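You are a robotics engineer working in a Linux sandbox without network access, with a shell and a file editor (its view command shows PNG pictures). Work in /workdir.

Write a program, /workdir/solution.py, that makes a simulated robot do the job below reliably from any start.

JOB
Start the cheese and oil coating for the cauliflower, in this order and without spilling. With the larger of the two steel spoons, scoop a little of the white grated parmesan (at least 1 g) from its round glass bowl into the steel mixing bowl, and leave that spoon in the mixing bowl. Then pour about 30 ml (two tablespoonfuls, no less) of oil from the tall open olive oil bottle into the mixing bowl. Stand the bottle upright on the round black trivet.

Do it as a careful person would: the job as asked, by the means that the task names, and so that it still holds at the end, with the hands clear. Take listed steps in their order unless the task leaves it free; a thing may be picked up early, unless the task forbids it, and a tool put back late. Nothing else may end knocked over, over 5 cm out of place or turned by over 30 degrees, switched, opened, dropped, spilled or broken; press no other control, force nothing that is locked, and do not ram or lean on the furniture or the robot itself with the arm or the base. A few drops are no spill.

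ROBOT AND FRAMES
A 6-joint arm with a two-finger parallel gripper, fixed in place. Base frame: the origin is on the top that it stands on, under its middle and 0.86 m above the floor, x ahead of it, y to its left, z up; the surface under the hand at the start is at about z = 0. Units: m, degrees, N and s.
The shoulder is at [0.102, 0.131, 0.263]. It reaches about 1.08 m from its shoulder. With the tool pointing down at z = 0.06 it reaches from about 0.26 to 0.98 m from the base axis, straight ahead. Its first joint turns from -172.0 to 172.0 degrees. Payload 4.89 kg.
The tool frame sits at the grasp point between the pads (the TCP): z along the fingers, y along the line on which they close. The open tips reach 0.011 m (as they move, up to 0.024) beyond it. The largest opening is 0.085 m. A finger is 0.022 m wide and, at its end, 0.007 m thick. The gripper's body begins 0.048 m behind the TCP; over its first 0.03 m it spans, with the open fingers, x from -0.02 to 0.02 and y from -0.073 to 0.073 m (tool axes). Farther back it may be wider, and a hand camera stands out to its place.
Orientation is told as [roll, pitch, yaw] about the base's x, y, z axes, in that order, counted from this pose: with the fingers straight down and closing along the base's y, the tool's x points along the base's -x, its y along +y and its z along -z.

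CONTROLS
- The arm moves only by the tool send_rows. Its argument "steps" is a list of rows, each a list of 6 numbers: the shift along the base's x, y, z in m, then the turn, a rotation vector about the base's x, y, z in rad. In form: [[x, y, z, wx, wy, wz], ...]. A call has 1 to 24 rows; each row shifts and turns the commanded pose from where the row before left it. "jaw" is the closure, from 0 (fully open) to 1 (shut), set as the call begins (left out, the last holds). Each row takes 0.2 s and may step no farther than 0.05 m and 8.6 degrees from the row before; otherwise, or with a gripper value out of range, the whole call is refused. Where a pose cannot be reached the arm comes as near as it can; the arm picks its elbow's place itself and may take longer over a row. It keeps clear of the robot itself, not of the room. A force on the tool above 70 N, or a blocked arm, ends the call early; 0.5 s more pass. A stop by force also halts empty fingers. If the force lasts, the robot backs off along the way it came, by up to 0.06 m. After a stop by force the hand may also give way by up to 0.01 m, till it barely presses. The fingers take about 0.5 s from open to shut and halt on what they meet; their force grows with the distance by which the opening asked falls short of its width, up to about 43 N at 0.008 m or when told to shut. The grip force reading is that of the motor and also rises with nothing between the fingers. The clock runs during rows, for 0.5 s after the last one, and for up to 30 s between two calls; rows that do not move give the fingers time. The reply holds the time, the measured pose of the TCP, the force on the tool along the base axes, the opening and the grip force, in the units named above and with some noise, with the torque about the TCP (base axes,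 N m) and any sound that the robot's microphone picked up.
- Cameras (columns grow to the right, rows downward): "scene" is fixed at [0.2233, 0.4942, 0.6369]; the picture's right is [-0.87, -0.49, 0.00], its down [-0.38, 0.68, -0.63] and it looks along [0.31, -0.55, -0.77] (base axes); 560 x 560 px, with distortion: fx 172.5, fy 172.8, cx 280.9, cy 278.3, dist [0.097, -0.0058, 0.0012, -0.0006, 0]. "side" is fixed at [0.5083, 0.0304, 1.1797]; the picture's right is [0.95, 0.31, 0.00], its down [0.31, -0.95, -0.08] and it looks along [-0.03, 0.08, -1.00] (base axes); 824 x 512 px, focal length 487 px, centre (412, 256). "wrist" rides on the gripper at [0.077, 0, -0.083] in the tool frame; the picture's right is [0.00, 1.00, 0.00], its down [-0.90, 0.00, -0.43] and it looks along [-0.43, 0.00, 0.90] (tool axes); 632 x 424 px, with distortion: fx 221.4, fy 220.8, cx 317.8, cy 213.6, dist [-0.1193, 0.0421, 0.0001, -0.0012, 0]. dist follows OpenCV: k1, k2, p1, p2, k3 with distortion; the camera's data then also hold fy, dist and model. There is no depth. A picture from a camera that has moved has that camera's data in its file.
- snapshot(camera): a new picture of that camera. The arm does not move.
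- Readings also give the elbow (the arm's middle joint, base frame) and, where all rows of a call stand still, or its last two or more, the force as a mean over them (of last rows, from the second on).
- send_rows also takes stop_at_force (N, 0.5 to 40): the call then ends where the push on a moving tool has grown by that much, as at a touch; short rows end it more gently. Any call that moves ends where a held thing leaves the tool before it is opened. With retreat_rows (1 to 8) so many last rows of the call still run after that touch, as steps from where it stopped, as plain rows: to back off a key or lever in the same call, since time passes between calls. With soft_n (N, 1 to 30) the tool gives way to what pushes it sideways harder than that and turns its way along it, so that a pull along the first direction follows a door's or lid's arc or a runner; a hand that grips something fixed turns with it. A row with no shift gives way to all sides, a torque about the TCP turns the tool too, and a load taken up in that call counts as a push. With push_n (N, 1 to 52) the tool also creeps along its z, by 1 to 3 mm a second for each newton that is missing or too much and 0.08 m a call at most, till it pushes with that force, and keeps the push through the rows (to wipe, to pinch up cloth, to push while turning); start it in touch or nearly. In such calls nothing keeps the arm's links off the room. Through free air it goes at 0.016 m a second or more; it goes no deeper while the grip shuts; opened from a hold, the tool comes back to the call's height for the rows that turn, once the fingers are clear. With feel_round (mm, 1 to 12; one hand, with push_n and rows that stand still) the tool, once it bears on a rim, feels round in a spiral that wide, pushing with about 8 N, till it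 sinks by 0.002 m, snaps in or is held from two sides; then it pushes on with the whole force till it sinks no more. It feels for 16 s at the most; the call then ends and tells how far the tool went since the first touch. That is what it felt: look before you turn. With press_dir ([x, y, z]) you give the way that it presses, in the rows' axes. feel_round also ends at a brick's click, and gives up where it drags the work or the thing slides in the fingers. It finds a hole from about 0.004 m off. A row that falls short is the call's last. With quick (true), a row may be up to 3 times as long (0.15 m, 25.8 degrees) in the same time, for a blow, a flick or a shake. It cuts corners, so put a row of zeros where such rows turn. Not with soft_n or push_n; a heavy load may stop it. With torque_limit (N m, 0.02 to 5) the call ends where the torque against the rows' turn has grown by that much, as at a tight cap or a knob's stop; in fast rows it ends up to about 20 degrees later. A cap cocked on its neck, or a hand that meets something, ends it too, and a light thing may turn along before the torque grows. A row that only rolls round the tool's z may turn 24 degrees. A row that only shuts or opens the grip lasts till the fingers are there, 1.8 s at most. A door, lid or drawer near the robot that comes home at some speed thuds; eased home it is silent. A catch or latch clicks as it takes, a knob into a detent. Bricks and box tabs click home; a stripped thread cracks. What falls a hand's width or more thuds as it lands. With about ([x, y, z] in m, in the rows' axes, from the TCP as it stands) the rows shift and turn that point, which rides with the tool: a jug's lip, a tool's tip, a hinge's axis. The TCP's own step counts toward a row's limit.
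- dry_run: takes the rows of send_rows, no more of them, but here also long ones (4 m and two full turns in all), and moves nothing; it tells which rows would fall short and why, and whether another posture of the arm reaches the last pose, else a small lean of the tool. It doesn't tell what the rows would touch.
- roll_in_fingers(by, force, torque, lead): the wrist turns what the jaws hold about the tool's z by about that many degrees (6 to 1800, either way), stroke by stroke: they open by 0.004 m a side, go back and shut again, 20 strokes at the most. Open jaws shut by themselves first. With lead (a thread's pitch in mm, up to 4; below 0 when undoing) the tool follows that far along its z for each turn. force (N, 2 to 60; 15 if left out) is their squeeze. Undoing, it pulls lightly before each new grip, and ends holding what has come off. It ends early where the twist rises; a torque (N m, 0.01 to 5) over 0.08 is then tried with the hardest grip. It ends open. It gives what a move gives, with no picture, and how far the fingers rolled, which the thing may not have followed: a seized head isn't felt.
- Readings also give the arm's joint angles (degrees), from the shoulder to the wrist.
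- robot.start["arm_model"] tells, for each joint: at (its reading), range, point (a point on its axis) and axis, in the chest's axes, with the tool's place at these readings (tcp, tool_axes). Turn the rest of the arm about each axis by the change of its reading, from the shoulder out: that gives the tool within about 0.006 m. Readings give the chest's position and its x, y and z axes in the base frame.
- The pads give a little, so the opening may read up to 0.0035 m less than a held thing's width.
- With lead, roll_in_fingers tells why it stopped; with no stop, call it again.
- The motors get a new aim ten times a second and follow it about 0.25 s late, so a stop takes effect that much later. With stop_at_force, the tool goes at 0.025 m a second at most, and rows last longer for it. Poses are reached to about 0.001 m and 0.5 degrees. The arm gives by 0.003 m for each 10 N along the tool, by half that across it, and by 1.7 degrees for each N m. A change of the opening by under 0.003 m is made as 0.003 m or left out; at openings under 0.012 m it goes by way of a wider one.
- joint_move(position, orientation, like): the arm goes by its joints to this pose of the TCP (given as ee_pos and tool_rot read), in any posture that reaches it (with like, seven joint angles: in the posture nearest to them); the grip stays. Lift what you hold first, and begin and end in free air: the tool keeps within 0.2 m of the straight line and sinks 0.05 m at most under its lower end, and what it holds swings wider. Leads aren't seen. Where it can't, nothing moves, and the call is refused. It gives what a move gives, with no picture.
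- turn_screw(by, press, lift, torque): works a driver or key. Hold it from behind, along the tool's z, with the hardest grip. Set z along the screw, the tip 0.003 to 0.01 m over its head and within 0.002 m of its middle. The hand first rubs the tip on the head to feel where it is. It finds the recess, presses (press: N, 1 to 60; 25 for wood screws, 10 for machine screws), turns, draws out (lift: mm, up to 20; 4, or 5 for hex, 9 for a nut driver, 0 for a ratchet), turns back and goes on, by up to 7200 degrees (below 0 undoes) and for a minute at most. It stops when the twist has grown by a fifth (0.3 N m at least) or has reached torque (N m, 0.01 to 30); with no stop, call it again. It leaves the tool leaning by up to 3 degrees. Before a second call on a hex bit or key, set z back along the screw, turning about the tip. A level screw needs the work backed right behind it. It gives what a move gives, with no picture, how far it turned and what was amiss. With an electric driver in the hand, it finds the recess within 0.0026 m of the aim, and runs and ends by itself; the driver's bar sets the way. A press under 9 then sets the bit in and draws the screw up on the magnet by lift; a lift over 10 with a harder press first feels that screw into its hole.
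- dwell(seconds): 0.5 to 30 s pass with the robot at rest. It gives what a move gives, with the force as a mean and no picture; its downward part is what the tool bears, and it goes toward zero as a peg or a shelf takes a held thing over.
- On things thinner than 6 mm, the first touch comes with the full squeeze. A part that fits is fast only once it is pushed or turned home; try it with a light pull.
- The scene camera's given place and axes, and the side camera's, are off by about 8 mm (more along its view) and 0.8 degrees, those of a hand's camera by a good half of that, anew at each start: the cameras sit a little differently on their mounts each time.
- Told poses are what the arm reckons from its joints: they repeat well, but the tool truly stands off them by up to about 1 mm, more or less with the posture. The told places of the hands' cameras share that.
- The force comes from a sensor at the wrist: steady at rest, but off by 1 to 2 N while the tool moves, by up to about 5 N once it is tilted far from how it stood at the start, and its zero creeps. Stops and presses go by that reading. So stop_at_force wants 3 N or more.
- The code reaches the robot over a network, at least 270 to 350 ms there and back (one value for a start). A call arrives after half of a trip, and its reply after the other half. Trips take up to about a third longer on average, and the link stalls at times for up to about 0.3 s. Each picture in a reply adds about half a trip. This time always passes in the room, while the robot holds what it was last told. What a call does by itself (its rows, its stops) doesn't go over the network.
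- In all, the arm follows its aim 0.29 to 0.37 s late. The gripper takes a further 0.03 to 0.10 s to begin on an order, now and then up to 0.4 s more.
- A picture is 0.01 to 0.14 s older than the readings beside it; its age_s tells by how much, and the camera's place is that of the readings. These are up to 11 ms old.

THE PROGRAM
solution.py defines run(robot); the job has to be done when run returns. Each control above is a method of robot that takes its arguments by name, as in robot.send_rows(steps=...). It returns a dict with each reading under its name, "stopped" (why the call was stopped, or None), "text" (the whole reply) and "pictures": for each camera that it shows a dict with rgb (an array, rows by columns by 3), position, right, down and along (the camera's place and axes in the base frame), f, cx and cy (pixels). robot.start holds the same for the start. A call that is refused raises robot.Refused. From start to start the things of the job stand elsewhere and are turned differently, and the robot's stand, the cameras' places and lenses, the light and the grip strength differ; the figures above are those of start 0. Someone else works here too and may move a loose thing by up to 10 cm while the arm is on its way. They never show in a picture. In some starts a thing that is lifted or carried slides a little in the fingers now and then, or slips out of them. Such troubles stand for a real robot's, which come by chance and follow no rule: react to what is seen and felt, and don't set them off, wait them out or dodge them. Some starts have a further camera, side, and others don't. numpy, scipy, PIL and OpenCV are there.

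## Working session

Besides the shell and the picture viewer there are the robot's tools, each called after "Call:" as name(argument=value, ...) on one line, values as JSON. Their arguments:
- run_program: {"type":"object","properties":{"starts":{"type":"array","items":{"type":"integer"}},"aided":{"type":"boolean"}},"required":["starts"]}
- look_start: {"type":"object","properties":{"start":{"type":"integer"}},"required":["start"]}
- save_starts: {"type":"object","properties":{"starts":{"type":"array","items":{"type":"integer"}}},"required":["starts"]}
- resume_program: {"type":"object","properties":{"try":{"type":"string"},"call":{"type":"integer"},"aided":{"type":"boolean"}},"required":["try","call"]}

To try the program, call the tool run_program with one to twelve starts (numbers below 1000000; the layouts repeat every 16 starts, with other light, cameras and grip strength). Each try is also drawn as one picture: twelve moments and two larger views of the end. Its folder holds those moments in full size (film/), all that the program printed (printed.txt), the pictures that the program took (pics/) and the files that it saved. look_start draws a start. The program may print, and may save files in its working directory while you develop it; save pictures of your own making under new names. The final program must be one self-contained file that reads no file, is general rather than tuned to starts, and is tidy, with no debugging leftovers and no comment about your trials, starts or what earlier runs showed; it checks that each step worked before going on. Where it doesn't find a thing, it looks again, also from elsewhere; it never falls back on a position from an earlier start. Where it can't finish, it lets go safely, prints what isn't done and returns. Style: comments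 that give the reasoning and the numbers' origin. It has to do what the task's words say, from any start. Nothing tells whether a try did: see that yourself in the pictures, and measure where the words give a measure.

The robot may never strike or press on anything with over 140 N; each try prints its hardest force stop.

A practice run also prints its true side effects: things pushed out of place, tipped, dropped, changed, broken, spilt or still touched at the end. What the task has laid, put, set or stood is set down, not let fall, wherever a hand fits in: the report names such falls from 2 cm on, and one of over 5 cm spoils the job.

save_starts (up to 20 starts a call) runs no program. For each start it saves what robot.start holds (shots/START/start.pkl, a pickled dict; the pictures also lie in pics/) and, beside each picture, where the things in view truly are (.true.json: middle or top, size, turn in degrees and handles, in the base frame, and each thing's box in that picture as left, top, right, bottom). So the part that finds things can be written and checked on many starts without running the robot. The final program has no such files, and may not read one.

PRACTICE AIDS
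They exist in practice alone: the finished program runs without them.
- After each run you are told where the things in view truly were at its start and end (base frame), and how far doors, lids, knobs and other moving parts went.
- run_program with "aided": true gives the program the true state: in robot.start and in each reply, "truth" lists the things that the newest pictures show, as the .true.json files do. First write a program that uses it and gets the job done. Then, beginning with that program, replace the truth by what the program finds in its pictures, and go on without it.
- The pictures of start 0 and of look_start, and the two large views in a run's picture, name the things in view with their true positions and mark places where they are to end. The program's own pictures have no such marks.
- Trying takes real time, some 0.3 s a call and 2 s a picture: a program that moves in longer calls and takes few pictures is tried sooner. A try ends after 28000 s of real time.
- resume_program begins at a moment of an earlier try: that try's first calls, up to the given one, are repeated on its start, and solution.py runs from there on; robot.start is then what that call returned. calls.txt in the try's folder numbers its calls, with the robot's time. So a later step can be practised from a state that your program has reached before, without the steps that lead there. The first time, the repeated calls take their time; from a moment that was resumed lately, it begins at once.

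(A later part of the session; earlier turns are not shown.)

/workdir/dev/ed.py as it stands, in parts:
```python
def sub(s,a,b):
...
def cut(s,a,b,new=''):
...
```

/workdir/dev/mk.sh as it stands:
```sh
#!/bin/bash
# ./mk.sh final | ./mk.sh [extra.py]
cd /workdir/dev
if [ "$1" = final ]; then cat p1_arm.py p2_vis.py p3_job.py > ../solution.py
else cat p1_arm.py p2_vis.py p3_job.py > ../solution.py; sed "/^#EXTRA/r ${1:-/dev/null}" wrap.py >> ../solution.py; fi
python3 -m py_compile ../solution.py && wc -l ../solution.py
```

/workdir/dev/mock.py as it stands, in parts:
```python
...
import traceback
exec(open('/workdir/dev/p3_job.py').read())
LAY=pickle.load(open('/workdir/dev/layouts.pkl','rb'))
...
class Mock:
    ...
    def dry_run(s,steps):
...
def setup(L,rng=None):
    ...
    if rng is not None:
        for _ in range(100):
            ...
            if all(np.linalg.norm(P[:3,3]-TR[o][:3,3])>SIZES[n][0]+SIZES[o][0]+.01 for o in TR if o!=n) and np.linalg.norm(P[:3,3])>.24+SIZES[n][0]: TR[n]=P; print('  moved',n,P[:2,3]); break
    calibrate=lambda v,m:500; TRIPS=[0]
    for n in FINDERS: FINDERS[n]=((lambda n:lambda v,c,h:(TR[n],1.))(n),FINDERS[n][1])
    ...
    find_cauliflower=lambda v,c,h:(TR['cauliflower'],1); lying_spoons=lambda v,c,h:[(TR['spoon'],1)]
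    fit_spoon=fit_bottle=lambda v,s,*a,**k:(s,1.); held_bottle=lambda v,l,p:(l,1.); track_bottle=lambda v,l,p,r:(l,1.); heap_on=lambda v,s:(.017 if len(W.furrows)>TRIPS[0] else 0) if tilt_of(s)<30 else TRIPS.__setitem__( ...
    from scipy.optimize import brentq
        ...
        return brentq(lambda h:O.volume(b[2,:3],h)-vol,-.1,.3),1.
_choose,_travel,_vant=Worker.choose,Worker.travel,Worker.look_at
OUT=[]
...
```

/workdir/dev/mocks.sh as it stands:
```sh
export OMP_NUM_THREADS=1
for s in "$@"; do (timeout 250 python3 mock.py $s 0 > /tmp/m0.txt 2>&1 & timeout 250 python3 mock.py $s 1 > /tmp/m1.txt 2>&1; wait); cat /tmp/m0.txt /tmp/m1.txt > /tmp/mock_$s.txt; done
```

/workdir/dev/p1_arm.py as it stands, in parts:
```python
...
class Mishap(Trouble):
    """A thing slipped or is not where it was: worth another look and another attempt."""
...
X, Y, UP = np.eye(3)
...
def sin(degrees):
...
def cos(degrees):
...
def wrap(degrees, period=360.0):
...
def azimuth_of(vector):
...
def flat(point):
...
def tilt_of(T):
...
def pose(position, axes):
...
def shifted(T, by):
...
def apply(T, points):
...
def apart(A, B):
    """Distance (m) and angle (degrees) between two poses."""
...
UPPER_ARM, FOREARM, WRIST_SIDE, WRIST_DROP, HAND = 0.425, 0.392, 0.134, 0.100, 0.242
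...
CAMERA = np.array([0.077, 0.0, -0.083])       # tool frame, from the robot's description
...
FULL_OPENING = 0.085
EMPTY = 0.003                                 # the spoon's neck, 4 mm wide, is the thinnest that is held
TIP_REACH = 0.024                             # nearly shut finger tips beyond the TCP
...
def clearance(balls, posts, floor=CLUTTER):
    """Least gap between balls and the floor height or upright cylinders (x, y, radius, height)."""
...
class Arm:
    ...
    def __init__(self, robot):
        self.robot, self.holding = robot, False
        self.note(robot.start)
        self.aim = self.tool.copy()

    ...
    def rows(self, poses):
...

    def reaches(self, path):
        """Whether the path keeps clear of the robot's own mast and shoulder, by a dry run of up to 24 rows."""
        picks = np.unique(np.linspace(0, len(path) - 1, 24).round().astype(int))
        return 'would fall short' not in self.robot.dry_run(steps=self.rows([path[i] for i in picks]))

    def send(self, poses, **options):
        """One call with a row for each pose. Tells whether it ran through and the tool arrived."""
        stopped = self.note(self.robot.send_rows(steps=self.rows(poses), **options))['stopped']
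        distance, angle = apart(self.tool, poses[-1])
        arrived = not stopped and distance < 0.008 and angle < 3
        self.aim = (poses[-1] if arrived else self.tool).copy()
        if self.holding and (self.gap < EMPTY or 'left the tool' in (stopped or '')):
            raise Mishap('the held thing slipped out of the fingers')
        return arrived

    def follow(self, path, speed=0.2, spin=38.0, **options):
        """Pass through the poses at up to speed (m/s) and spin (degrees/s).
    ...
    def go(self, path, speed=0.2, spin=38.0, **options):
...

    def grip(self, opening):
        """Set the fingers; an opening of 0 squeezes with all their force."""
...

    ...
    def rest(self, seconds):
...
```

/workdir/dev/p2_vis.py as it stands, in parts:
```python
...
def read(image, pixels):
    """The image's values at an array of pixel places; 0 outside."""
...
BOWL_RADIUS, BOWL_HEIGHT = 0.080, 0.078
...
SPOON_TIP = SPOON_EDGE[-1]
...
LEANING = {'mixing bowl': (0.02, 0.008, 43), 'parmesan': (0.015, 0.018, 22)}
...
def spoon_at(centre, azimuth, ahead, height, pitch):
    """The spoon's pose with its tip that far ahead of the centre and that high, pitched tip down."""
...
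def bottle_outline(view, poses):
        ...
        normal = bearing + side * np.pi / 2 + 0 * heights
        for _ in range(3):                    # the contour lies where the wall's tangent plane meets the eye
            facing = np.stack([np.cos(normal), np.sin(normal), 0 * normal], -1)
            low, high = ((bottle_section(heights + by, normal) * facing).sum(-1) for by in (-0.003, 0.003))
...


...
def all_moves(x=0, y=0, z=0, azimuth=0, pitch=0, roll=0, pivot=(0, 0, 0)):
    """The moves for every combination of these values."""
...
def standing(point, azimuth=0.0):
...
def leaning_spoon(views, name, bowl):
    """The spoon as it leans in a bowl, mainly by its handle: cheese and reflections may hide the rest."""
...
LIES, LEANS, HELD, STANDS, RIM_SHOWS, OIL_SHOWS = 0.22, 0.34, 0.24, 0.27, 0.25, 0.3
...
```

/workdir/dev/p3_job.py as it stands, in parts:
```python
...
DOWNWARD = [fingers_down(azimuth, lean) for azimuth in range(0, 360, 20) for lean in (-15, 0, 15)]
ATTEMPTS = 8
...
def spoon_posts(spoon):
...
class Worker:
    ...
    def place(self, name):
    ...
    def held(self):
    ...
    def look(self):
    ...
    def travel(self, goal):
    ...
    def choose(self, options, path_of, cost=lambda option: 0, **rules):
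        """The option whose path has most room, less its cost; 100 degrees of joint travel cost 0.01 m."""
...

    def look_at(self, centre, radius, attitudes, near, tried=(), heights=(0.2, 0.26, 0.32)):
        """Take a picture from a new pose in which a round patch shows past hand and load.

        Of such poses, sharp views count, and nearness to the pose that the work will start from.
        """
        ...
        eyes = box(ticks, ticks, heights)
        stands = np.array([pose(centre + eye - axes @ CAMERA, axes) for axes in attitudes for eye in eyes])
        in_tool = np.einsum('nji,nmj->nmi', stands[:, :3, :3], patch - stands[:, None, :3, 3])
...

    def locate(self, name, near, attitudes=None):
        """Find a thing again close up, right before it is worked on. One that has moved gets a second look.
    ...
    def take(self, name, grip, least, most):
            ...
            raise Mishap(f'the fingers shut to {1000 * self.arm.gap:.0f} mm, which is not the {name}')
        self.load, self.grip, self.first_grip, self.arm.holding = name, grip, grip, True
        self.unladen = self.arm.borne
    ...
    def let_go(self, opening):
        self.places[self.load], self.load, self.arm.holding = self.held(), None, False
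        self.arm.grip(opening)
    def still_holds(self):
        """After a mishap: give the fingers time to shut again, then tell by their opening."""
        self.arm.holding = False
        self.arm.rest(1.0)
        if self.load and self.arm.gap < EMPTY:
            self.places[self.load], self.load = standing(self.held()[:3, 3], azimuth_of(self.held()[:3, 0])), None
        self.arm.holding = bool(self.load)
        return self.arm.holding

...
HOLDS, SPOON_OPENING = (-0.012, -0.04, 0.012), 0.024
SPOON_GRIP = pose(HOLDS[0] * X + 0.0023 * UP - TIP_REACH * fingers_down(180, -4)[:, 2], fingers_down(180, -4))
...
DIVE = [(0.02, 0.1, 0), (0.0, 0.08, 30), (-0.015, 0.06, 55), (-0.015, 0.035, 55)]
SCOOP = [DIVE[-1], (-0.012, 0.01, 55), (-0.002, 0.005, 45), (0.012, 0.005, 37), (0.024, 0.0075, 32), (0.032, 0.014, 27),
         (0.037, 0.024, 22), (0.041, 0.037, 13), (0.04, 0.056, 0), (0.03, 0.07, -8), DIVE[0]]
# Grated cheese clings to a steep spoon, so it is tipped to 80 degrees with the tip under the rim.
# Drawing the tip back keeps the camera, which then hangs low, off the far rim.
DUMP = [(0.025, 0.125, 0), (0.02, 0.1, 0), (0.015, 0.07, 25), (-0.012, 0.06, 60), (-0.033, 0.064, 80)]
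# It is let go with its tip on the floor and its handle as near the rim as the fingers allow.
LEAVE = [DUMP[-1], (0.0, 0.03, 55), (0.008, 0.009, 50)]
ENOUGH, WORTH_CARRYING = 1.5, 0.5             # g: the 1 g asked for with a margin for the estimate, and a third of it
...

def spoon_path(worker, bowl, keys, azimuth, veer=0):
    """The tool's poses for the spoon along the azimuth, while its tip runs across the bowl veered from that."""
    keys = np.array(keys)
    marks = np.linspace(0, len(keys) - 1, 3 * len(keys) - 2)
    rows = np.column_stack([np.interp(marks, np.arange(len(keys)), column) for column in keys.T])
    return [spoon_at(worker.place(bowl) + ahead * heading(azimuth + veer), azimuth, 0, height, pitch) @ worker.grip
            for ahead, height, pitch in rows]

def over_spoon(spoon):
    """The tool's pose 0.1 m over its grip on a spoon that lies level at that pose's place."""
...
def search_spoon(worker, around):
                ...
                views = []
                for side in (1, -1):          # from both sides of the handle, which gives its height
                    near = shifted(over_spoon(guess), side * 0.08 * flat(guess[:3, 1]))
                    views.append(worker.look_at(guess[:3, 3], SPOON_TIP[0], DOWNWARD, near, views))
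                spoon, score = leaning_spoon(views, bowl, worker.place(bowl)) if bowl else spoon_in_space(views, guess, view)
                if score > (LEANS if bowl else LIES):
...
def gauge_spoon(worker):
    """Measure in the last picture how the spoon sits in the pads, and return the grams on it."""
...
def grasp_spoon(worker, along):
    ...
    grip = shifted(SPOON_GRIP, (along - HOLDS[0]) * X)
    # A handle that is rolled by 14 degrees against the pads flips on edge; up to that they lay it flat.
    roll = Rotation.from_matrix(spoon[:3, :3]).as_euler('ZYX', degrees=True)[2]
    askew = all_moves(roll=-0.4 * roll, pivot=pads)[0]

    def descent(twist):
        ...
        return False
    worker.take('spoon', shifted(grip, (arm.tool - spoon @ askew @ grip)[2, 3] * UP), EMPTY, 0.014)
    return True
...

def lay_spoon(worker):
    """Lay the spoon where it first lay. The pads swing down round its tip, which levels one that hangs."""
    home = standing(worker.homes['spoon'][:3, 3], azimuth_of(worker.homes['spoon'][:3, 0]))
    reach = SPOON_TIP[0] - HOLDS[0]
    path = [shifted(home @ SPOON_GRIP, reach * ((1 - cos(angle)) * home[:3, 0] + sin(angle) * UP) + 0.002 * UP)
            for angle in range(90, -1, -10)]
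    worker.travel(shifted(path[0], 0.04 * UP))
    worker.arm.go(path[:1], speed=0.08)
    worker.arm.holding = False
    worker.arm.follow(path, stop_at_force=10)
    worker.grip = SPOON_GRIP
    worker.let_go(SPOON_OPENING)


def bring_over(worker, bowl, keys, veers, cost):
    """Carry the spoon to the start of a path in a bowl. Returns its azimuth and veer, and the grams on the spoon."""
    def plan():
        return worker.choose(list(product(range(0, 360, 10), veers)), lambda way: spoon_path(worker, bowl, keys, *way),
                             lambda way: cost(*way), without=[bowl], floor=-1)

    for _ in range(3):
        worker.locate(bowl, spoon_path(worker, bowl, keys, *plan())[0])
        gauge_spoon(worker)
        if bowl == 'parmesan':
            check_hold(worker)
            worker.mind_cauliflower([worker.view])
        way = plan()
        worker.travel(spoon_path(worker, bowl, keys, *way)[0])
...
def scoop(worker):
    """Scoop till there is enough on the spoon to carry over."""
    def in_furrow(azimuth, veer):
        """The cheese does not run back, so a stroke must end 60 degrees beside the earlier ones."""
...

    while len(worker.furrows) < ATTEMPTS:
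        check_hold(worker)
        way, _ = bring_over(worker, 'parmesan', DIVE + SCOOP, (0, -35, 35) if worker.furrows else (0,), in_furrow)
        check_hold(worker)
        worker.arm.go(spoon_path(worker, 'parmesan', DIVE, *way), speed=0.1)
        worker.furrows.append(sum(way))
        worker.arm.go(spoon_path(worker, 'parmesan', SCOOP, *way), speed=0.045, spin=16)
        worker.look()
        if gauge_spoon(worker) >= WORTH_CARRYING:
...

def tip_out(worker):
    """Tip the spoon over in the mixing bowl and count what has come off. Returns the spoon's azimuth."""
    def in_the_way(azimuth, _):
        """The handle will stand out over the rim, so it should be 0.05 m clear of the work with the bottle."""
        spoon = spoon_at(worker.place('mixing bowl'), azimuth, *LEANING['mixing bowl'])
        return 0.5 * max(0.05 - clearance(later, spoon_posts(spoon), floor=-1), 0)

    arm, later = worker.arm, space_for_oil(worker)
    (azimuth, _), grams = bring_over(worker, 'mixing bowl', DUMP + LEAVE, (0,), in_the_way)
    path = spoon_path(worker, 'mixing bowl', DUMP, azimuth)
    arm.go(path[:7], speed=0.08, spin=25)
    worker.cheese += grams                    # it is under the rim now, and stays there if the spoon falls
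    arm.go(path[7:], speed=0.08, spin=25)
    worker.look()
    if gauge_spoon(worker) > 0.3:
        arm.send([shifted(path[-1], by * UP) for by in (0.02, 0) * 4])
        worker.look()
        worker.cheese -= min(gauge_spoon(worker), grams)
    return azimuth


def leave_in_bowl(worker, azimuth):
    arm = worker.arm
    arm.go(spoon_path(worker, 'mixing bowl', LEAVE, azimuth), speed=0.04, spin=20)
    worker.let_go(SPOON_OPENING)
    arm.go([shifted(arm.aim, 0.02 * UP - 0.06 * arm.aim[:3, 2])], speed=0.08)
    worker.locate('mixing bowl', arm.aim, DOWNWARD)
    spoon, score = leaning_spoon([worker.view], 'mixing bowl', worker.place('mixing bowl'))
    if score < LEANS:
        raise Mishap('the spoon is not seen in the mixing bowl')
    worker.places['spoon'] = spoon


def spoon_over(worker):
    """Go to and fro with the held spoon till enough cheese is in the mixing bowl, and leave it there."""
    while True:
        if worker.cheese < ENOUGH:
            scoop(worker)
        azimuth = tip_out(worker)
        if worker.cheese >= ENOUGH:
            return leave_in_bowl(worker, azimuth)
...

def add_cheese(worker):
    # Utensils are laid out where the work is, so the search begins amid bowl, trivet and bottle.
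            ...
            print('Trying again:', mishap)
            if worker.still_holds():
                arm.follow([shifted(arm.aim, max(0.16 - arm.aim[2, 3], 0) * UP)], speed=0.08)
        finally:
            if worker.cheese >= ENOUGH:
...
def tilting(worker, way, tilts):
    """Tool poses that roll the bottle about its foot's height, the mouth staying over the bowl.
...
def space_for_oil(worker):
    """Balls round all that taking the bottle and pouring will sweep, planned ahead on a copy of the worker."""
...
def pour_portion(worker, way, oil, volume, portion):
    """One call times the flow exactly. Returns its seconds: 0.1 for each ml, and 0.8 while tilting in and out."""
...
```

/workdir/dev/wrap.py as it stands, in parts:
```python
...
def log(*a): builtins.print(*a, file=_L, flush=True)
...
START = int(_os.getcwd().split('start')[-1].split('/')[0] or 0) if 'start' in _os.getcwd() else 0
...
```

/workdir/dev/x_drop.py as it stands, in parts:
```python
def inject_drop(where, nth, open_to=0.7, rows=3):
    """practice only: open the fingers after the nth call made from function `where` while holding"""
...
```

```bash
cd /workdir/dev; cp p1_arm.py p1_arm_v6.py; cp p2_vis.py p2_vis_v6.py; cp p3_job.py p3_job_v6.py; cat ed.py; cat > e_v7.py <<'EOF'
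from ed import *
s=open('p1_arm.py').read()
s=sub(s,"EMPTY = 0.003                                 # the spoon's neck, 4 mm wide, is the thinnest that is held",
        "EMPTY = 0.0012                                # half the spoon's thickness, the thinnest that can be held")
s=sub(s,"""        self.robot, self.holding = robot, False
""","""        self.robot, self.holding = robot, 0.0             # the opening round a thing that is not to get lost
""")
s=cut(s,"    def reaches(self, path):","    def send(self",'''    def reaches(self, path):
        """Whether the path keeps clear of the robot's own mast and shoulder.

        A dry run takes 24 rows, so they go to the poses that best outline the ways of TCP, camera and wrist.
        """
        ways = np.array([apply(T, np.array([0 * UP, CAMERA, -HAND * UP])).ravel() for T in path])
        picks = [0, len(path) - 1]
        for _ in range(22):
            outline = np.column_stack([np.interp(range(len(path)), picks, column) for column in ways[picks].T])
            picks = sorted({*picks, np.argmax(np.linalg.norm(ways - outline, axis=1))})
        return 'would fall short' not in self.robot.dry_run(steps=self.rows([path[i] for i in picks]))

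''')
s=sub(s,"""        if self.holding and (self.gap < EMPTY or 'left the tool' in (stopped or '')):
            raise Mishap('the held thing slipped out of the fingers')""",
"""        if self.holding and (self.gap < self.holding / 2 or 'left the tool' in (stopped or '')):
            raise Mishap('the held thing has slipped')""")
s=sub(s,"""    def grip(self, opening):""",'''    def retrace(self, path):
        """Go back to a path's start from as far as the tool has come along it."""
        reached = np.argmin([np.dot(apart(self.aim, T), [1, 0.002]) for T in path])
        self.go(path[max(reached - 1, 0)::-1], speed=0.1)

    def grip(self, opening):''')
open('p1_arm.py','w').write(s)

s=open('p3_job.py').read()
s=sub(s,"tried=(), heights=(0.2, 0.26, 0.32)):","tried=(), heights=(0.2, 0.26, 0.32), aside=0.0):")
s=sub(s,"Of such poses, sharp views count, and nearness to the pose that the work will start from.",
        "Of such poses, views from right above (or aside from there by a given step) count, and\n        nearness to the pose that the work will start from.")
s=sub(s,"pose(centre + eye - axes @ CAMERA, axes)","pose(centre + aside + eye - axes @ CAMERA, axes)")
s=sub(s,"name, grip, grip, True","name, grip, grip, self.arm.gap")
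s=sub(s,"self.held(), None, False","self.held(), None, 0.0")
s=sub(s,"""        self.arm.holding = False
        self.arm.rest(1.0)""","""        self.arm.holding = 0.0
        self.arm.rest(1.0)""")
s=sub(s,"""        self.arm.holding = bool(self.load)
        return self.arm.holding""","""        self.arm.holding = self.arm.gap if self.load else 0.0
        return bool(self.load)""")
s=sub(s,"""            arm.holding = False
            arm.go(tilting(worker, way, np.linspace(tilt_of(worker.held()), 0, 10)), speed=0.15, spin=25)
            arm.holding = True""","""            holding, arm.holding = arm.holding, 0.0
            arm.go(tilting(worker, way, np.linspace(tilt_of(worker.held()), 0, 10)), speed=0.15, spin=25)
            arm.holding = holding""")
s=sub(s,"""        arm.holding = False
        arm.follow([shifted(arm.aim, -arm.aim[2, 3] * UP)]""","""        arm.holding = 0.0
        arm.follow([shifted(arm.aim, -arm.aim[2, 3] * UP)]""")
s=sub(s,"LEAVE = [DUMP[-1], (0.0, 0.03, 55), (0.008, 0.009, 50)]","LEAVE = [(0.0, 0.03, 55), (0.008, 0.009, 50)]")
s=sub(s,"""def spoon_path(worker, bowl, keys, azimuth, veer=0):""","""def spoon_path(worker, bowl, keys, azimuth, veer, steepest):""")
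s=sub(s,"for ahead, height, pitch in rows]","for ahead, height, pitch in rows if pitch <= steepest]")
s=sub(s,"""                for side in (1, -1):          # from both sides of the handle, which gives its height
                    near = shifted(over_spoon(guess), side * 0.08 * flat(guess[:3, 1]))
                    views.append(worker.look_at(guess[:3, 3], SPOON_TIP[0], DOWNWARD, near, views))
""","""                for side in (1, -1):          # from 30 degrees to both sides, which gives its height and roll
                    aside = side * 0.12 * flat(guess[:3, 1])
                    views.append(worker.look_at(guess[:3, 3], SPOON_TIP[0], DOWNWARD, shifted(over_spoon(guess), aside),
                                                views, aside=aside))
""")
s=sub(s,"""    # A handle that is rolled by 14 degrees against the pads flips on edge; up to that they lay it flat.
    roll = Rotation.from_matrix(spoon[:3, :3]).as_euler('ZYX', degrees=True)[2]
    askew = all_moves(roll=-0.4 * roll, pivot=pads)[0]
""","""    # The pads only straighten a handle that is rolled a few degrees against them, so they roll with it;
    # but not all the way, which keeps the lower finger tip down by the handle.
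    roll = Rotation.from_matrix(spoon[:3, :3]).as_euler('ZYX', degrees=True)[2]
    askew = all_moves(roll=-0.15 * roll, pivot=pads)[0]
""")
s=sub(s,"* UP), EMPTY, 0.014)","* UP), 0.004, 0.014)")
s=cut(s,"def lay_spoon(worker):","def bring_over(",'''def lay_spoon(worker):
    """Lay the spoon where it first lay, or end for end there, and twisted as little as the arm needs.

    It may hang straight down, so it travels that far over the bowls; then the pads swing down round its tip.
    """
    arm, first, reach = worker.arm, worker.homes['spoon'], SPOON_TIP[0] - HOLDS[0]
    height = BOWL_HEIGHT + reach + TIP_REACH + 0.02

    def swinging(twist):
        home = standing(first[:3, 3], azimuth_of(first[:3, 0]) + twist)
        path = [shifted(home @ SPOON_GRIP, reach * ((1 - cos(angle)) * home[:3, 0] + sin(angle) * UP) + 0.002 * UP)
                for angle in range(90, -1, -10)]
        return [shifted(path[0], (height - path[0][2, 3]) * UP), *path]

    arm.follow([shifted(arm.aim, max(height - arm.aim[2, 3], 0) * UP)], speed=0.08)
    twists = [end + by for end in (0, 180) for by in range(-18, 19, 6)]
    path = swinging(worker.choose(twists, swinging, lambda twist: abs(wrap(twist, 180)) / 100 + twist // 90 % 3 * 0.05,
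                                  without=['mixing bowl'], floor=-1))
    worker.travel(path[0])
    arm.go(path[:2], speed=0.08)
    arm.holding = 0.0
    arm.follow(path[1:], stop_at_force=10)
    worker.grip = SPOON_GRIP
    worker.let_go(SPOON_OPENING)


''')
s=sub(s,"abs(wrap(twist, 180)) / 100 + twist // 90 % 3 * 0.05,","abs(wrap(twist, 180)) / 100 + 0.05 * (twist > 90),")
s=cut(s,"def bring_over(","    for _ in range(3):\n        worker.locate(bowl",'''def bring_over(worker, bowl, keys, veers, pitches, cost):
    """Carry the spoon to the start of a path in a bowl.

    Returns the way through it (azimuth, veer and steepest pitch) and the grams on the spoon.
    """
    def plan():
        return worker.choose(list(product(range(0, 360, 10), veers, pitches)), lambda way: spoon_path(worker, bowl, keys, *way),
                             lambda way: cost(*way), without=[bowl], floor=-1)

''')
s=sub(s,"def in_furrow(azimuth, veer):","def in_furrow(azimuth, veer, _):")
s=sub(s,"""    while len(worker.furrows) < ATTEMPTS:""","""    arm = worker.arm
    while len(worker.furrows) < ATTEMPTS:""")
s=sub(s,"(0, -35, 35) if worker.furrows else (0,), in_furrow)","(0, -35, 35) if worker.furrows else (0,), (90,), in_furrow)")
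s=sub(s,"""        worker.arm.go(spoon_path(worker, 'parmesan', DIVE, *way), speed=0.1)
        worker.furrows.append(sum(way))
        worker.arm.go(spoon_path(worker, 'parmesan', SCOOP, *way), speed=0.045, spin=16)
""","""        worker.furrows.append(way[0] + way[1])
        dive, stroke = (spoon_path(worker, 'parmesan', keys, *way) for keys in (DIVE, SCOOP))
        if not (arm.follow(dive, speed=0.1) and arm.follow(stroke, speed=0.045, spin=16)):
            arm.retrace(dive + stroke)        # the arm got no farther; the next stroke runs another way
""")
s=cut(s,"def tip_out(worker):","def add_cheese(",'''def tip_out(worker):
    """Tip the spoon over in the mixing bowl and count what has come off. Returns the way that it took."""
    def in_the_way(azimuth, _, steepest):
        """The handle will stand out over the rim, so it should be 0.05 m clear of the work with the bottle."""
        spoon = spoon_at(worker.place('mixing bowl'), azimuth, *LEANING['mixing bowl'])
        return 0.5 * max(0.05 - clearance(later, spoon_posts(spoon), floor=-1), 0) - steepest / 500

    arm, later = worker.arm, space_for_oil(worker)
    way, grams = bring_over(worker, 'mixing bowl', DUMP + LEAVE, (0,), (80, 68, 60), in_the_way)
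    path = spoon_path(worker, 'mixing bowl', DUMP, *way)
    arm.go(path[:7], speed=0.08, spin=25)
    worker.cheese += grams                    # it is under the rim now, and stays there if the spoon falls
    arm.follow(path[7:], speed=0.08, spin=25)
    worker.look()
    if gauge_spoon(worker) > 0.3:
        arm.send([shifted(arm.aim, by * UP) for by in (0.02, 0) * 4])
        worker.look()
        worker.cheese -= min(gauge_spoon(worker), grams)
    return way


def leave_in_bowl(worker, way):
    arm = worker.arm
    arm.go(spoon_path(worker, 'mixing bowl', LEAVE, *way), speed=0.04, spin=20)
    worker.let_go(SPOON_OPENING)
    arm.go([shifted(arm.aim, 0.02 * UP - 0.06 * arm.aim[:3, 2])], speed=0.08)
    worker.locate('mixing bowl', arm.aim, DOWNWARD)
    spoon, score = leaning_spoon([worker.view], 'mixing bowl', worker.place('mixing bowl'))
    if score < LEANS:
        raise Mishap('the spoon is not seen in the mixing bowl')
    worker.places['spoon'] = spoon


def spoon_over(worker):
    """Go to and fro with the held spoon till enough cheese is in the mixing bowl, and leave it there."""
    while True:
        if worker.cheese < ENOUGH:
            scoop(worker)
        way = tip_out(worker)
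        if worker.cheese >= ENOUGH:
            return leave_in_bowl(worker, way)
        worker.arm.retrace(spoon_path(worker, 'mixing bowl', DUMP, *way))


''')
s=sub(s,"""            if worker.still_holds():
                arm.follow([shifted(arm.aim, max(0.16 - arm.aim[2, 3], 0) * UP)], speed=0.08)
        finally:""","""            worker.still_holds()
        finally:""")
s=sub(s,"""# Grated cheese clings to a steep spoon, so it is tipped to 80 degrees with the tip under the rim.
""","""# Grated cheese clings to a steep spoon, so it is tipped to 80 degrees if there is room, with the tip under the rim.
""")
open('p3_job.py','w').write(s)
EOF
PYTHONPATH=. python3 e_v7.py && grep -n "holding" p3_job.py; cat x_drop.py; sed -i 's/heap_on=lambda v,s:(.017 if/heap_on=lambda v,s:(.0008 if/' mock.py
```

```text
def sub(s,a,b):
    assert s.count(a)==1,(s.count(a),a); return s.replace(a,b)
def cut(s,a,b,new=''):
    assert s.count(a)==1,(s.count(a),a)
    i=s.index(a); j=s.index(b,i) if b else len(s); return s[:i]+new+s[j:]
209:        self.load, self.grip, self.first_grip, self.arm.holding = name, grip, grip, self.arm.gap
214:        self.places[self.load], self.load, self.arm.holding = self.held(), None, 0.0
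219:        self.arm.holding = 0.0
223:        self.arm.holding = self.arm.gap if self.load else 0.0
374:    arm.holding = 0.0
589:def holding_bottle(worker, foot, azimuth, roll=0.0):
600:    return [holding_bottle(worker, worker.place('mixing bowl') + (FOOT_HEIGHT + higher) * UP
733:            holding, arm.holding = arm.holding, 0.0
735:            arm.holding = holding
834:        arm.holding = 0.0
def inject_drop(where, nth, open_to=0.7, rows=3):
    """practice only: open the fingers after the nth call made from function `where` while holding"""
    seen = [0]; _send = Arm.send
    def send(s, poses, **o):
        r = _send(s, poses, **o)
        names = []; f = _sys._getframe(1)
        while f: names.append(f.f_code.co_name); f = f.f_back
        if s.holding and all(w in names for w in where.split('+')):
            seen[0] += 1
            if seen[0] == nth:
                log('   >>> INJECTED DROP', where, nth)
                s.robot.send_rows(steps=[[0] * 6] * rows, jaw=open_to); s.note(s.robot.send_rows(steps=[[0] * 6] * 3, jaw=1.0))
                raise Mishap('injected')
        return r
    Arm.send = send
```

```bash
cd /workdir/dev; python3 - <<'EOF'
from ed import *
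s=open('p3_job.py').read()
s=sub(s,"marks = np.linspace(0, len(keys) - 1, 3 * len(keys) - 2)","marks = np.arange(3 * len(keys) - 2) / 3")
open('p3_job.py','w').write(s)
EOF
bash mocks.sh 0; cut -c1-200 /tmp/mock_0.txt
```

```text
Traceback (most recent call last):
  File "/workdir/dev/mock.py", line 87, in <module>
    try: run(m)
         ~~~^^^
  File "<string>", line 845, in run
  File "<string>", line 814, in add_oil
  File "<string>", line 731, in pour
  File "<string>", line 722, in pour_portions
  File "<string>", line 674, in steady
  File "<string>", line 657, in read
  File "/workdir/dev/mock.py", line 52, in oil_surface
    n[0]+=1; vol=.84*VOL[0]-[0,19,33,38,44,50][max(n[0]-2,0)//3]
                            ~~~~~~~~~~~~~~~~~~^^^^^^^^^^^^^^^^^^
IndexError: list index out of range
Traceback (most recent call last):
  File "/workdir/dev/mock.py", line 87, in <module>
    try: run(m)
         ~~~^^^
  File "<string>", line 845, in run
  File "<string>", line 814, in add_oil
  File "<string>", line 731, in pour
  File "<string>", line 722, in pour_portions
  File "<string>", line 674, in steady
  File "<string>", line 657, in read
  File "/workdir/dev/mock.py", line 52, in oil_surface
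    n[0]+=1; vol=.84*VOL[0]-[0,19,33,38,44,50][max(n[0]-2,0)//3]
                            ~~~~~~~~~~~~~~~~~~^^^^^^^^^^^^^^^^^^
IndexError: list index out of range
```

```bash
cd /workdir/dev; python3 - <<'EOF'
from ed import *
s=open('mock.py').read()
s=sub(s,"n[0]+=1; vol=.84*VOL[0]-[0,19,33,38,44,50][max(n[0]-2,0)//3]","vol=.9*VOL[0]-POURED[0]")
s=sub(s,"    calibrate=lambda v,m:500;","    POURED[0]=0; calibrate=lambda v,m:500;")
s=sub(s,"_choose,_travel,_vant=","POURED=[0]; _pp=pour_portion\ndef pour_portion(w,way,oil,vol,por):\n    POURED[0]+=.9*por; return _pp(w,way,oil,vol,por)\n_choose,_travel,_vant=")
open('mock.py','w').write(s)
EOF
bash mocks.sh 0; cut -c1-170 /tmp/mock_0.txt
```

```text
100 t=257 n=72 cpu=6 bring120,0,90:24 T(look_at)-9000
102 t=260 n=73 cpu=6 bring120,0,90:24 T(look_at)-9000
104 t=250 n=72 cpu=6 
106 t=248 n=71 cpu=6 bring80,0,90:21 T(look_at)-9000
108 t=266 n=73 cpu=6 bring280,0,90:14 T(look_at)-9000
110 t=256 n=74 cpu=6 
112 t=257 n=71 cpu=6 bring120,0,90:24
114 t=256 n=71 cpu=6 
101 t=260 n=72 cpu=6 bring120,0,90:24 T(look_at)-9000
103 t=269 n=76 cpu=6 
105 t=261 n=72 cpu=6 
107 t=265 n=75 cpu=6 
109 t=252 n=72 cpu=6 
111 t=253 n=71 cpu=6 bring120,0,90:24 T(look_at)-9000
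113 t=250 n=71 cpu=6 bring80,0,90:21 T(look_at)-9000
115 t=262 n=75 cpu=6 
```

```bash
cd /workdir/dev; cat x_drop.py > x6.py; cat >> x6.py <<'EOF'

def add_oil(worker): pass
if START % 3 == 0: inject_drop('pick_spoon', 1)
elif START % 3 == 1:
    _ch = check_hold; _once = [1]
    def check_hold(w):
        if _once and _once.pop(): log('   >>> INJECTED bad hold'); raise Mishap('injected')
        _ch(w)
EOF
./mk.sh x6.py
```

```text
1916 ../solution.py
```

Call:
run_program(starts=[304,305,306,307,308,309,310,311,312,313,314,315], aided=true)

```text
start 304: the program ran to its end; ended at 214 s after 120 calls; force stops 0; side effects: none; picture: runs/024_start304/film.png
truly, at the start (base frame, m): spoon middle [0.63, -0.067, 0.009], turned -167.0 degrees; parmesan bowl middle [0.193, 0.34, 0.022], turned 0.0 degrees; small mixing bowl middle [0.411, -0.087, 0.039], turned -88.0 degrees; olive oil bottle middle [0.868, -0.128, 0.144], turned -15.0 degrees; trivet middle [0.65, 0.171, 0.009], turned -89.0 degrees; glass oil cup middle [0.451, 0.328, 0.022], turned 0.0 degrees; butter pat middle [0.335, 0.332, 0.016]; butter pat middle [0.311, 0.354, 0.022]; butter bowl middle [0.319, 0.33, 0.021], turned 0.0 degrees; garlic dish middle [0.587, 0.326, 0.012], turned -3.0 degrees; butter pat middle [0.307, 0.319, 0.011]; seasoning dish middle [0.468, 0.132, 0.012], turned -1.0 degrees; pepper dish middle [0.348, 0.138, 0.012], turned 0.0 degrees
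truly, at the end (base frame, m): spoon middle [0.429, -0.127, 0.058], turned 105.0 degrees; parmesan bowl middle [0.193, 0.34, 0.022], turned 0.0 degrees; small mixing bowl middle [0.411, -0.087, 0.039], turned -88.0 degrees; olive oil bottle middle [0.868, -0.128, 0.144], turned -15.0 degrees; trivet middle [0.65, 0.171, 0.009], turned -89.0 degrees; seasoning dish middle [0.468, 0.132, 0.012], turned -1.0 degrees; pepper dish middle [0.348, 0.138, 0.012], turned 0.0 degrees; salt dish middle [0.24, 0.14, 0.012], turned -1.0 degrees
truly, parts that move: dial turns from 0 (shut) to 355 (open) degrees: 0 at the start, 0 to 0 on the way, 0 at the end
Trying again: injected
Trying again: the held thing has slipped

start 305: the program ran to its end; ended at 141 s after 78 calls; force stops 0; side effects: none; picture: runs/024_start305/film.png
truly, at the start (base frame, m): spoon middle [0.376, -0.484, 0.009], turned -54.0 degrees; parmesan bowl middle [0.377, 0.103, 0.022], turned -45.0 degrees; small mixing bowl middle [0.21, -0.305, 0.039], turned -33.0 degrees; olive oil bottle middle [0.659, -0.671, 0.144], turned -125.0 degrees; trivet middle [0.533, -0.329, 0.009], turned -46.0 degrees; seasoning dish middle [0.424, -0.238, 0.012], turned -46.0 degrees; pepper dish middle [0.344, -0.149, 0.012], turned -45.0 degrees; glass oil cup middle [0.551, -0.086, 0.022], turned -45.0 degrees; butter pat middle [0.472, -0.002, 0.016]; butter bowl middle [0.459, 0.008, 0.021], turned -45.0 degrees; butter pat middle [0.442, 0.008, 0.011]; butter pat middle [0.47, 0.031, 0.022]; salt dish middle [0.269, -0.071, 0.012], turned -46.0 degrees; garlic dish middle [0.645, -0.184, 0.012], turned -47.0 degrees
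truly, at the end (base frame, m): spoon middle [0.168, -0.307, 0.057], turned 3.0 degrees; parmesan bowl middle [0.377, 0.103, 0.022], turned -45.0 degrees; small mixing bowl middle [0.21, -0.305, 0.039], turned -33.0 degrees; olive oil bottle middle [0.659, -0.671, 0.144], turned -125.0 degrees; trivet middle [0.533, -0.329, 0.009], turned -46.0 degrees; pepper dish middle [0.344, -0.149, 0.012], turned -45.0 degrees; salt dish middle [0.269, -0.071, 0.012], turned -46.0 degrees; seasoning dish middle [0.424, -0.238, 0.012], turned -46.0 degrees
truly, parts that move: dial turns from 0 (shut) to 355 (open) degrees: 0 at the start, 0 to 0 on the way, 0 at the end

start 306: the program ran to its end; ended at 245 s after 132 calls; force stops 0; side effects: none; picture: runs/024_start306/film.png
truly, at the start (base frame, m): spoon middle [0.544, -0.626, 0.009], turned -9.0 degrees; parmesan bowl middle [0.624, -0.003, 0.022], turned -45.0 degrees; small mixing bowl middle [0.457, -0.372, 0.039], turned 106.0 degrees; olive oil bottle middle [0.781, -0.69, 0.144], turned 121.0 degrees; trivet middle [0.779, -0.429, 0.009], turned 46.0 degrees; pepper dish middle [0.591, -0.255, 0.012], turned -45.0 degrees
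truly, at the end (base frame, m): spoon middle [0.487, -0.339, 0.058], turned -124.0 degrees; parmesan bowl middle [0.624, -0.003, 0.022], turned -45.0 degrees; small mixing bowl middle [0.457, -0.372, 0.039], turned 106.0 degrees; olive oil bottle middle [0.781, -0.69, 0.144], turned 121.0 degrees; trivet middle [0.779, -0.429, 0.009], turned 46.0 degrees; pepper dish middle [0.591, -0.255, 0.012], turned -45.0 degrees; seasoning dish middle [0.672, -0.344, 0.012], turned -46.0 degrees; salt dish middle [0.517, -0.177, 0.012], turned -46.0 degrees; butter pat middle [0.69, -0.097, 0.011]; butter bowl middle [0.706, -0.098, 0.021], turned -45.0 degrees; butter pat middle [0.72, -0.108, 0.016]; glass oil cup middle [0.799, -0.192, 0.022], turned -45.0 degrees; butter pat middle [0.718, -0.075, 0.022]; garlic dish middle [0.893, -0.29, 0.012], turned -47.0 degrees
truly, parts that move: dial turns from 0 (shut) to 355 (open) degrees: 0 at the start, 0 to 0 on the way, 0 at the end
Trying again: injected

start 307: the program ran to its end; ended at 216 s after 116 calls; force stops 0; side effects: none; picture: runs/024_start307/film.png
truly, at the start (base frame, m): spoon middle [0.908, -0.067, 0.009], turned -124.0 degrees; parmesan bowl middle [0.493, 0.39, 0.022], turned 0.0 degrees; small mixing bowl middle [0.658, -0.027, 0.039], turned -74.0 degrees; olive oil bottle middle [1.06, 0.032, 0.144], turned 116.0 degrees; trivet middle [0.916, 0.211, 0.009], turned -99.0 degrees; salt dish middle [0.54, 0.19, 0.012], turned -1.0 degrees; cauliflower middle [0.345, 0.376, 0.052], turned 0.0 degrees; pepper dish middle [0.648, 0.188, 0.012], turned 0.0 degrees; butter pat middle [0.607, 0.369, 0.011]; butter bowl middle [0.619, 0.38, 0.021], turned 0.0 degrees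; butter pat middle [0.611, 0.404, 0.022]; butter pat middle [0.635, 0.382, 0.016]
truly, at the end (base frame, m): spoon middle [0.698, -0.012, 0.057], turned -157.0 degrees; parmesan bowl middle [0.493, 0.39, 0.022], turned 0.0 degrees; small mixing bowl middle [0.658, -0.027, 0.039], turned -74.0 degrees; olive oil bottle middle [1.06, 0.032, 0.144], turned 116.0 degrees; trivet middle [0.916, 0.211, 0.009], turned -99.0 degrees; seasoning dish middle [0.768, 0.182, 0.012], turned -1.0 degrees; pepper dish middle [0.648, 0.188, 0.012], turned 0.0 degrees; salt dish middle [0.54, 0.19, 0.012], turned -1.0 degrees
truly, parts that move: dial turns from 0 (shut) to 355 (open) degrees: 0 at the start, 0 to 0 on the way, 0 at the end
Trying again: injected

start 308: the program ran to its end; ended at 130 s after 72 calls; force stops 0; side effects: none; picture: runs/024_start308/film.png
truly, at the start (base frame, m): spoon middle [0.585, -0.069, 0.009], turned 131.0 degrees; parmesan bowl middle [0.193, 0.34, 0.022], turned 0.0 degrees; small mixing bowl middle [0.368, -0.121, 0.039], turned 150.0 degrees; olive oil bottle middle [0.847, 0.051, 0.144], turned -124.0 degrees; trivet middle [0.66, 0.19, 0.009], turned 0.0 degrees
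truly, at the end (base frame, m): spoon middle [0.35, -0.159, 0.058], turned 64.0 degrees; parmesan bowl middle [0.193, 0.34, 0.022], turned 0.0 degrees; small mixing bowl middle [0.368, -0.121, 0.039], turned 151.0 degrees; olive oil bottle middle [0.847, 0.051, 0.144], turned -124.0 degrees; trivet middle [0.66, 0.19, 0.009], turned 0.0 degrees; pepper dish middle [0.348, 0.138, 0.012], turned 0.0 degrees; salt dish middle [0.24, 0.14, 0.012], turned -1.0 degrees; seasoning dish middle [0.468, 0.132, 0.012], turned -1.0 degrees

start 309: the program ran to its end; ended at 178 s after 95 calls; force stops 0; side effects: none; picture: runs/024_start309/film.png
truly, at the start (base frame, m): spoon middle [0.684, -0.072, 0.009], turned -80.0 degrees; parmesan bowl middle [0.193, 0.34, 0.022], turned 0.0 degrees; small mixing bowl middle [0.384, -0.039, 0.039], turned 8.0 degrees; olive oil bottle middle [0.853, 0.034, 0.144], turned 14.0 degrees; trivet middle [0.66, 0.19, 0.009], turned 0.0 degrees
truly, at the end (base frame, m): spoon middle [0.365, -0.077, 0.058], turned 58.0 degrees; parmesan bowl middle [0.193, 0.34, 0.022], turned 0.0 degrees; small mixing bowl middle [0.384, -0.039, 0.039], turned 8.0 degrees; olive oil bottle middle [0.853, 0.034, 0.144], turned 14.0 degrees; trivet middle [0.66, 0.19, 0.009], turned 0.0 degrees; pepper dish middle [0.348, 0.138, 0.012], turned 0.0 degrees; salt dish middle [0.24, 0.14, 0.012], turned -1.0 degrees; seasoning dish middle [0.468, 0.132, 0.012], turned -1.0 degrees; butter pat middle [0.307, 0.319, 0.011]; butter bowl middle [0.319, 0.33, 0.021], turned 0.0 degrees; butter pat middle [0.335, 0.332, 0.016]; glass oil cup middle [0.451, 0.328, 0.022], turned 0.0 degrees; butter pat middle [0.311, 0.354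, 0.022]
Trying again: injected

start 310: the program ran to its end; ended at 182 s after 100 calls; force stops 0; side effects: none; picture: runs/024_start310/film.png
truly, at the start (base frame, m): spoon middle [0.597, -0.006, 0.009], turned -119.0 degrees; parmesan bowl middle [0.193, 0.34, 0.022], turned 0.0 degrees; small mixing bowl middle [0.383, -0.104, 0.039], turned -71.0 degrees; olive oil bottle middle [0.845, 0.032, 0.144], turned -105.0 degrees; trivet middle [0.66, 0.19, 0.009], turned 0.0 degrees; seasoning dish middle [0.468, 0.132, 0.012], turned -1.0 degrees; teaspoon middle [0.83, 0.125, 0.007], turned 4.0 degrees; garlic dish middle [0.587, 0.326, 0.012], turned -3.0 degrees; lid middle [0.86, -0.05, 0.01], turned 0.0 degrees; pepper dish middle [0.348, 0.138, 0.012], turned 0.0 degrees
truly, at the end (base frame, m): spoon middle [0.361, -0.151, 0.061], turned 61.0 degrees; parmesan bowl middle [0.193, 0.34, 0.022], turned 0.0 degrees; small mixing bowl middle [0.383, -0.104, 0.039], turned -71.0 degrees; olive oil bottle middle [0.845, 0.032, 0.144], turned -105.0 degrees; trivet middle [0.66, 0.19, 0.009], turned 0.0 degrees; pepper dish middle [0.348, 0.138, 0.012], turned 0.0 degrees; salt dish middle [0.24, 0.14, 0.012], turned -1.0 degrees; seasoning dish middle [0.468, 0.132, 0.012], turned -1.0 degrees; butter pat middle [0.307, 0.319, 0.011]; butter bowl middle [0.319, 0.33, 0.021], turned 0.0 degrees
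Trying again: injected

start 311: the program ran to its end; ended at 128 s after 70 calls; force stops 0; side effects: none; picture: runs/024_start311/film.png
truly, at the start (base frame, m): spoon middle [0.7, -0.605, 0.009], turned -97.0 degrees; parmesan bowl middle [0.66, -0.038, 0.022], turned -45.0 degrees; small mixing bowl middle [0.448, -0.487, 0.039], turned 83.0 degrees; olive oil bottle middle [0.79, -0.723, 0.144], turned 108.0 degrees; trivet middle [0.884, -0.473, 0.009], turned -45.0 degrees; cauliflower middle [0.545, 0.057, 0.052], turned -45.0 degrees; butter pat middle [0.753, -0.11, 0.022]; butter bowl middle [0.742, -0.133, 0.021], turned -45.0 degrees; butter pat middle [0.725, -0.133, 0.011]; dial middle [0.707, 0.283, 0.048], turned to 0.0 degrees (shut 0.0, open 355.0); oven glove middle [0.856, 0.094, 0.014], turned -43.0 degrees; butter pat middle [0.755, -0.143, 0.016]; kitchen timer middle [0.707, 0.283, 0.017], turned -45.0 degrees; salt dish middle [0.552, -0.212, 0.012], turned -46.0 degrees
truly, at the end (base frame, m): spoon middle [0.429, -0.526, 0.057], turned 58.0 degrees; parmesan bowl middle [0.66, -0.038, 0.022], turned -45.0 degrees; small mixing bowl middle [0.448, -0.487, 0.039], turned 83.0 degrees; olive oil bottle middle [0.79, -0.723, 0.144], turned 108.0 degrees; trivet middle [0.884, -0.473, 0.009], turned -45.0 degrees; pepper dish middle [0.627, -0.29, 0.012], turned -45.0 degrees; salt dish middle [0.552, -0.212, 0.012], turned -46.0 degrees; seasoning dish middle [0.707, -0.379, 0.012], turned -46.0 degrees
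truly, parts that move: dial turns from 0 (shut) to 355 (open) degrees: 0 at the start, 0 to 0 on the way, 0 at the end

start 312: the program ran to its end; ended at 164 s after 90 calls; force stops 0; side effects: none; picture: runs/024_start312/film.png
truly, at the start (base frame, m): spoon middle [0.885, -0.063, 0.009], turned 45.0 degrees; parmesan bowl middle [0.495, 0.321, 0.022], turned 180.0 degrees; small mixing bowl middle [0.664, -0.049, 0.039], turned 127.0 degrees; olive oil bottle middle [1.035, -0.063, 0.144], turned -114.0 degrees; trivet middle [0.948, 0.185, 0.009], turned -179.0 degrees
truly, at the end (base frame, m): spoon middle [0.708, -0.061, 0.058], turned 177.0 degrees; parmesan bowl middle [0.495, 0.321, 0.022], turned 180.0 degrees; small mixing bowl middle [0.664, -0.049, 0.039], turned 127.0 degrees; olive oil bottle middle [1.035, -0.063, 0.144], turned -114.0 degrees; trivet middle [0.948, 0.185, 0.009], turned -179.0 degrees; pepper dish middle [0.648, 0.188, 0.012], turned 0.0 degrees; seasoning dish middle [0.768, 0.182, 0.012], turned -1.0 degrees; salt dish middle [0.54, 0.19, 0.012], turned -1.0 degrees
Trying again: injected

start 313: the program ran to its end; ended at 183 s after 96 calls; force stops 0; side effects: none; picture: runs/024_start313/film.png
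truly, at the start (base frame, m): spoon middle [0.649, -0.491, 0.009], turned -65.0 degrees; parmesan bowl middle [0.624, -0.003, 0.022], turned -45.0 degrees; small mixing bowl middle [0.468, -0.37, 0.039], turned 25.0 degrees; olive oil bottle middle [0.729, -0.734, 0.144], turned -122.0 degrees; trivet middle [0.849, -0.438, 0.009], turned -45.0 degrees; cauliflower middle [0.51, 0.092, 0.052], turned -45.0 degrees; butter pat middle [0.718, -0.075, 0.022]; butter bowl middle [0.706, -0.098, 0.021], turned -45.0 degrees; butter pat middle [0.69, -0.097, 0.011]; butter pat middle [0.72, -0.108, 0.016]; salt dish middle [0.517, -0.177, 0.012], turned -46.0 degrees; oven glove middle [0.82, 0.129, 0.014], turned -43.0 degrees; glass oil cup middle [0.799, -0.192, 0.022], turned -45.0 degrees; pepper dish middle [0.591, -0.255, 0.012], turned -45.0 degrees
truly, at the end (base frame, m): spoon middle [0.485, -0.412, 0.058], turned 99.0 degrees; parmesan bowl middle [0.624, -0.003, 0.022], turned -45.0 degrees; small mixing bowl middle [0.468, -0.37, 0.039], turned 25.0 degrees; olive oil bottle middle [0.729, -0.734, 0.144], turned -122.0 degrees; trivet middle [0.849, -0.438, 0.009], turned -45.0 degrees; pepper dish middle [0.591, -0.255, 0.012], turned -45.0 degrees; seasoning dish middle [0.672, -0.344, 0.012], turned -46.0 degrees; salt dish middle [0.517, -0.177, 0.012], turned -46.0 degrees; glass oil cup middle [0.799, -0.192, 0.022], turned -45.0 degrees; butter pat middle [0.69, -0.097, 0.011]; butter bowl middle [0.706, -0.098, 0.021], turned -45.0 degrees; butter pat middle [0.72, -0.108, 0.016]; butter pat middle [0.718, -0.075, 0.022]; garlic dish middle [0.893, -0.29, 0.012], turned -47.0 degrees
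truly, parts that move: dial turns from 0 (shut) to 355 (open) degrees: 0 at the start, 0 to 0 on the way, 0 at the end
Trying again: injected

start 314: the program ran to its end; ended at 232 s after 125 calls; force stops 0; side effects: none; picture: runs/024_start314/film.png
truly, at the start (base frame, m): spoon middle [0.451, -0.52, 0.009], turned 20.0 degrees; parmesan bowl middle [0.377, 0.103, 0.022], turned -45.0 degrees; small mixing bowl middle [0.216, -0.286, 0.039], turned 167.0 degrees; olive oil bottle middle [0.637, -0.677, 0.144], turned 61.0 degrees; trivet middle [0.601, -0.332, 0.009], turned -45.0 degrees
truly, at the end (base frame, m): spoon middle [0.176, -0.305, 0.058], turned 16.0 degrees; parmesan bowl middle [0.377, 0.103, 0.022], turned -45.0 degrees; small mixing bowl middle [0.216, -0.286, 0.039], turned 167.0 degrees; olive oil bottle middle [0.637, -0.677, 0.144], turned 61.0 degrees; trivet middle [0.601, -0.332, 0.009], turned -45.0 degrees; pepper dish middle [0.344, -0.149, 0.012], turned -45.0 degrees; salt dish middle [0.269, -0.071, 0.012], turned -46.0 degrees; seasoning dish middle [0.424, -0.238, 0.012], turned -46.0 degrees; butter pat middle [0.442, 0.008, 0.011]; butter bowl middle [0.459, 0.008, 0.021], turned -45.0 degrees; butter pat middle [0.472, -0.002, 0.016]
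truly, parts that move: dial turns from 0 (shut) to 355 (open) degrees: 0 at the start, 0 to 0 on the way, 0 at the end
Trying again: the spoon sits badly in the fingers
Trying again: the held thing has slipped
Trying again: the held thing has slipped

start 315: the program ran to its end; ended at 164 s after 90 calls; force stops 0; side effects: none; picture: runs/024_start315/film.png
truly, at the start (base frame, m): spoon middle [0.639, -0.529, 0.009], turned -123.0 degrees; parmesan bowl middle [0.66, -0.038, 0.022], turned -45.0 degrees; small mixing bowl middle [0.51, -0.398, 0.039], turned 73.0 degrees; olive oil bottle middle [0.727, -0.789, 0.144], turned -28.0 degrees; trivet middle [0.884, -0.474, 0.009], turned -45.0 degrees
truly, at the end (base frame, m): spoon middle [0.544, -0.354, 0.062], turned -128.0 degrees; parmesan bowl middle [0.66, -0.038, 0.022], turned -45.0 degrees; small mixing bowl middle [0.51, -0.398, 0.039], turned 73.0 degrees; olive oil bottle middle [0.727, -0.789, 0.144], turned -28.0 degrees; trivet middle [0.884, -0.474, 0.009], turned -45.0 degrees; pepper dish middle [0.627, -0.29, 0.012], turned -45.0 degrees; seasoning dish middle [0.707, -0.38, 0.012], turned -46.0 degrees; salt dish middle [0.552, -0.212, 0.012], turned -46.0 degrees; butter pat middle [0.725, -0.133, 0.011]; butter bowl middle [0.741, -0.133, 0.021], turned -45.0 degrees; butter pat middle [0.755, -0.143, 0.016]; glass oil cup middle [0.834, -0.228, 0.022], turned -45.0 degrees; butter pat middle [0.753, -0.111, 0.022]; garlic dish middle [0.928, -0.326, 0.012], turned -48.0 degrees
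truly, parts that move: dial turns from 0 (shut) to 355 (open) degrees: 0 at the start, 0 to 0 on the way, 0 at the end
Trying again: injected
```

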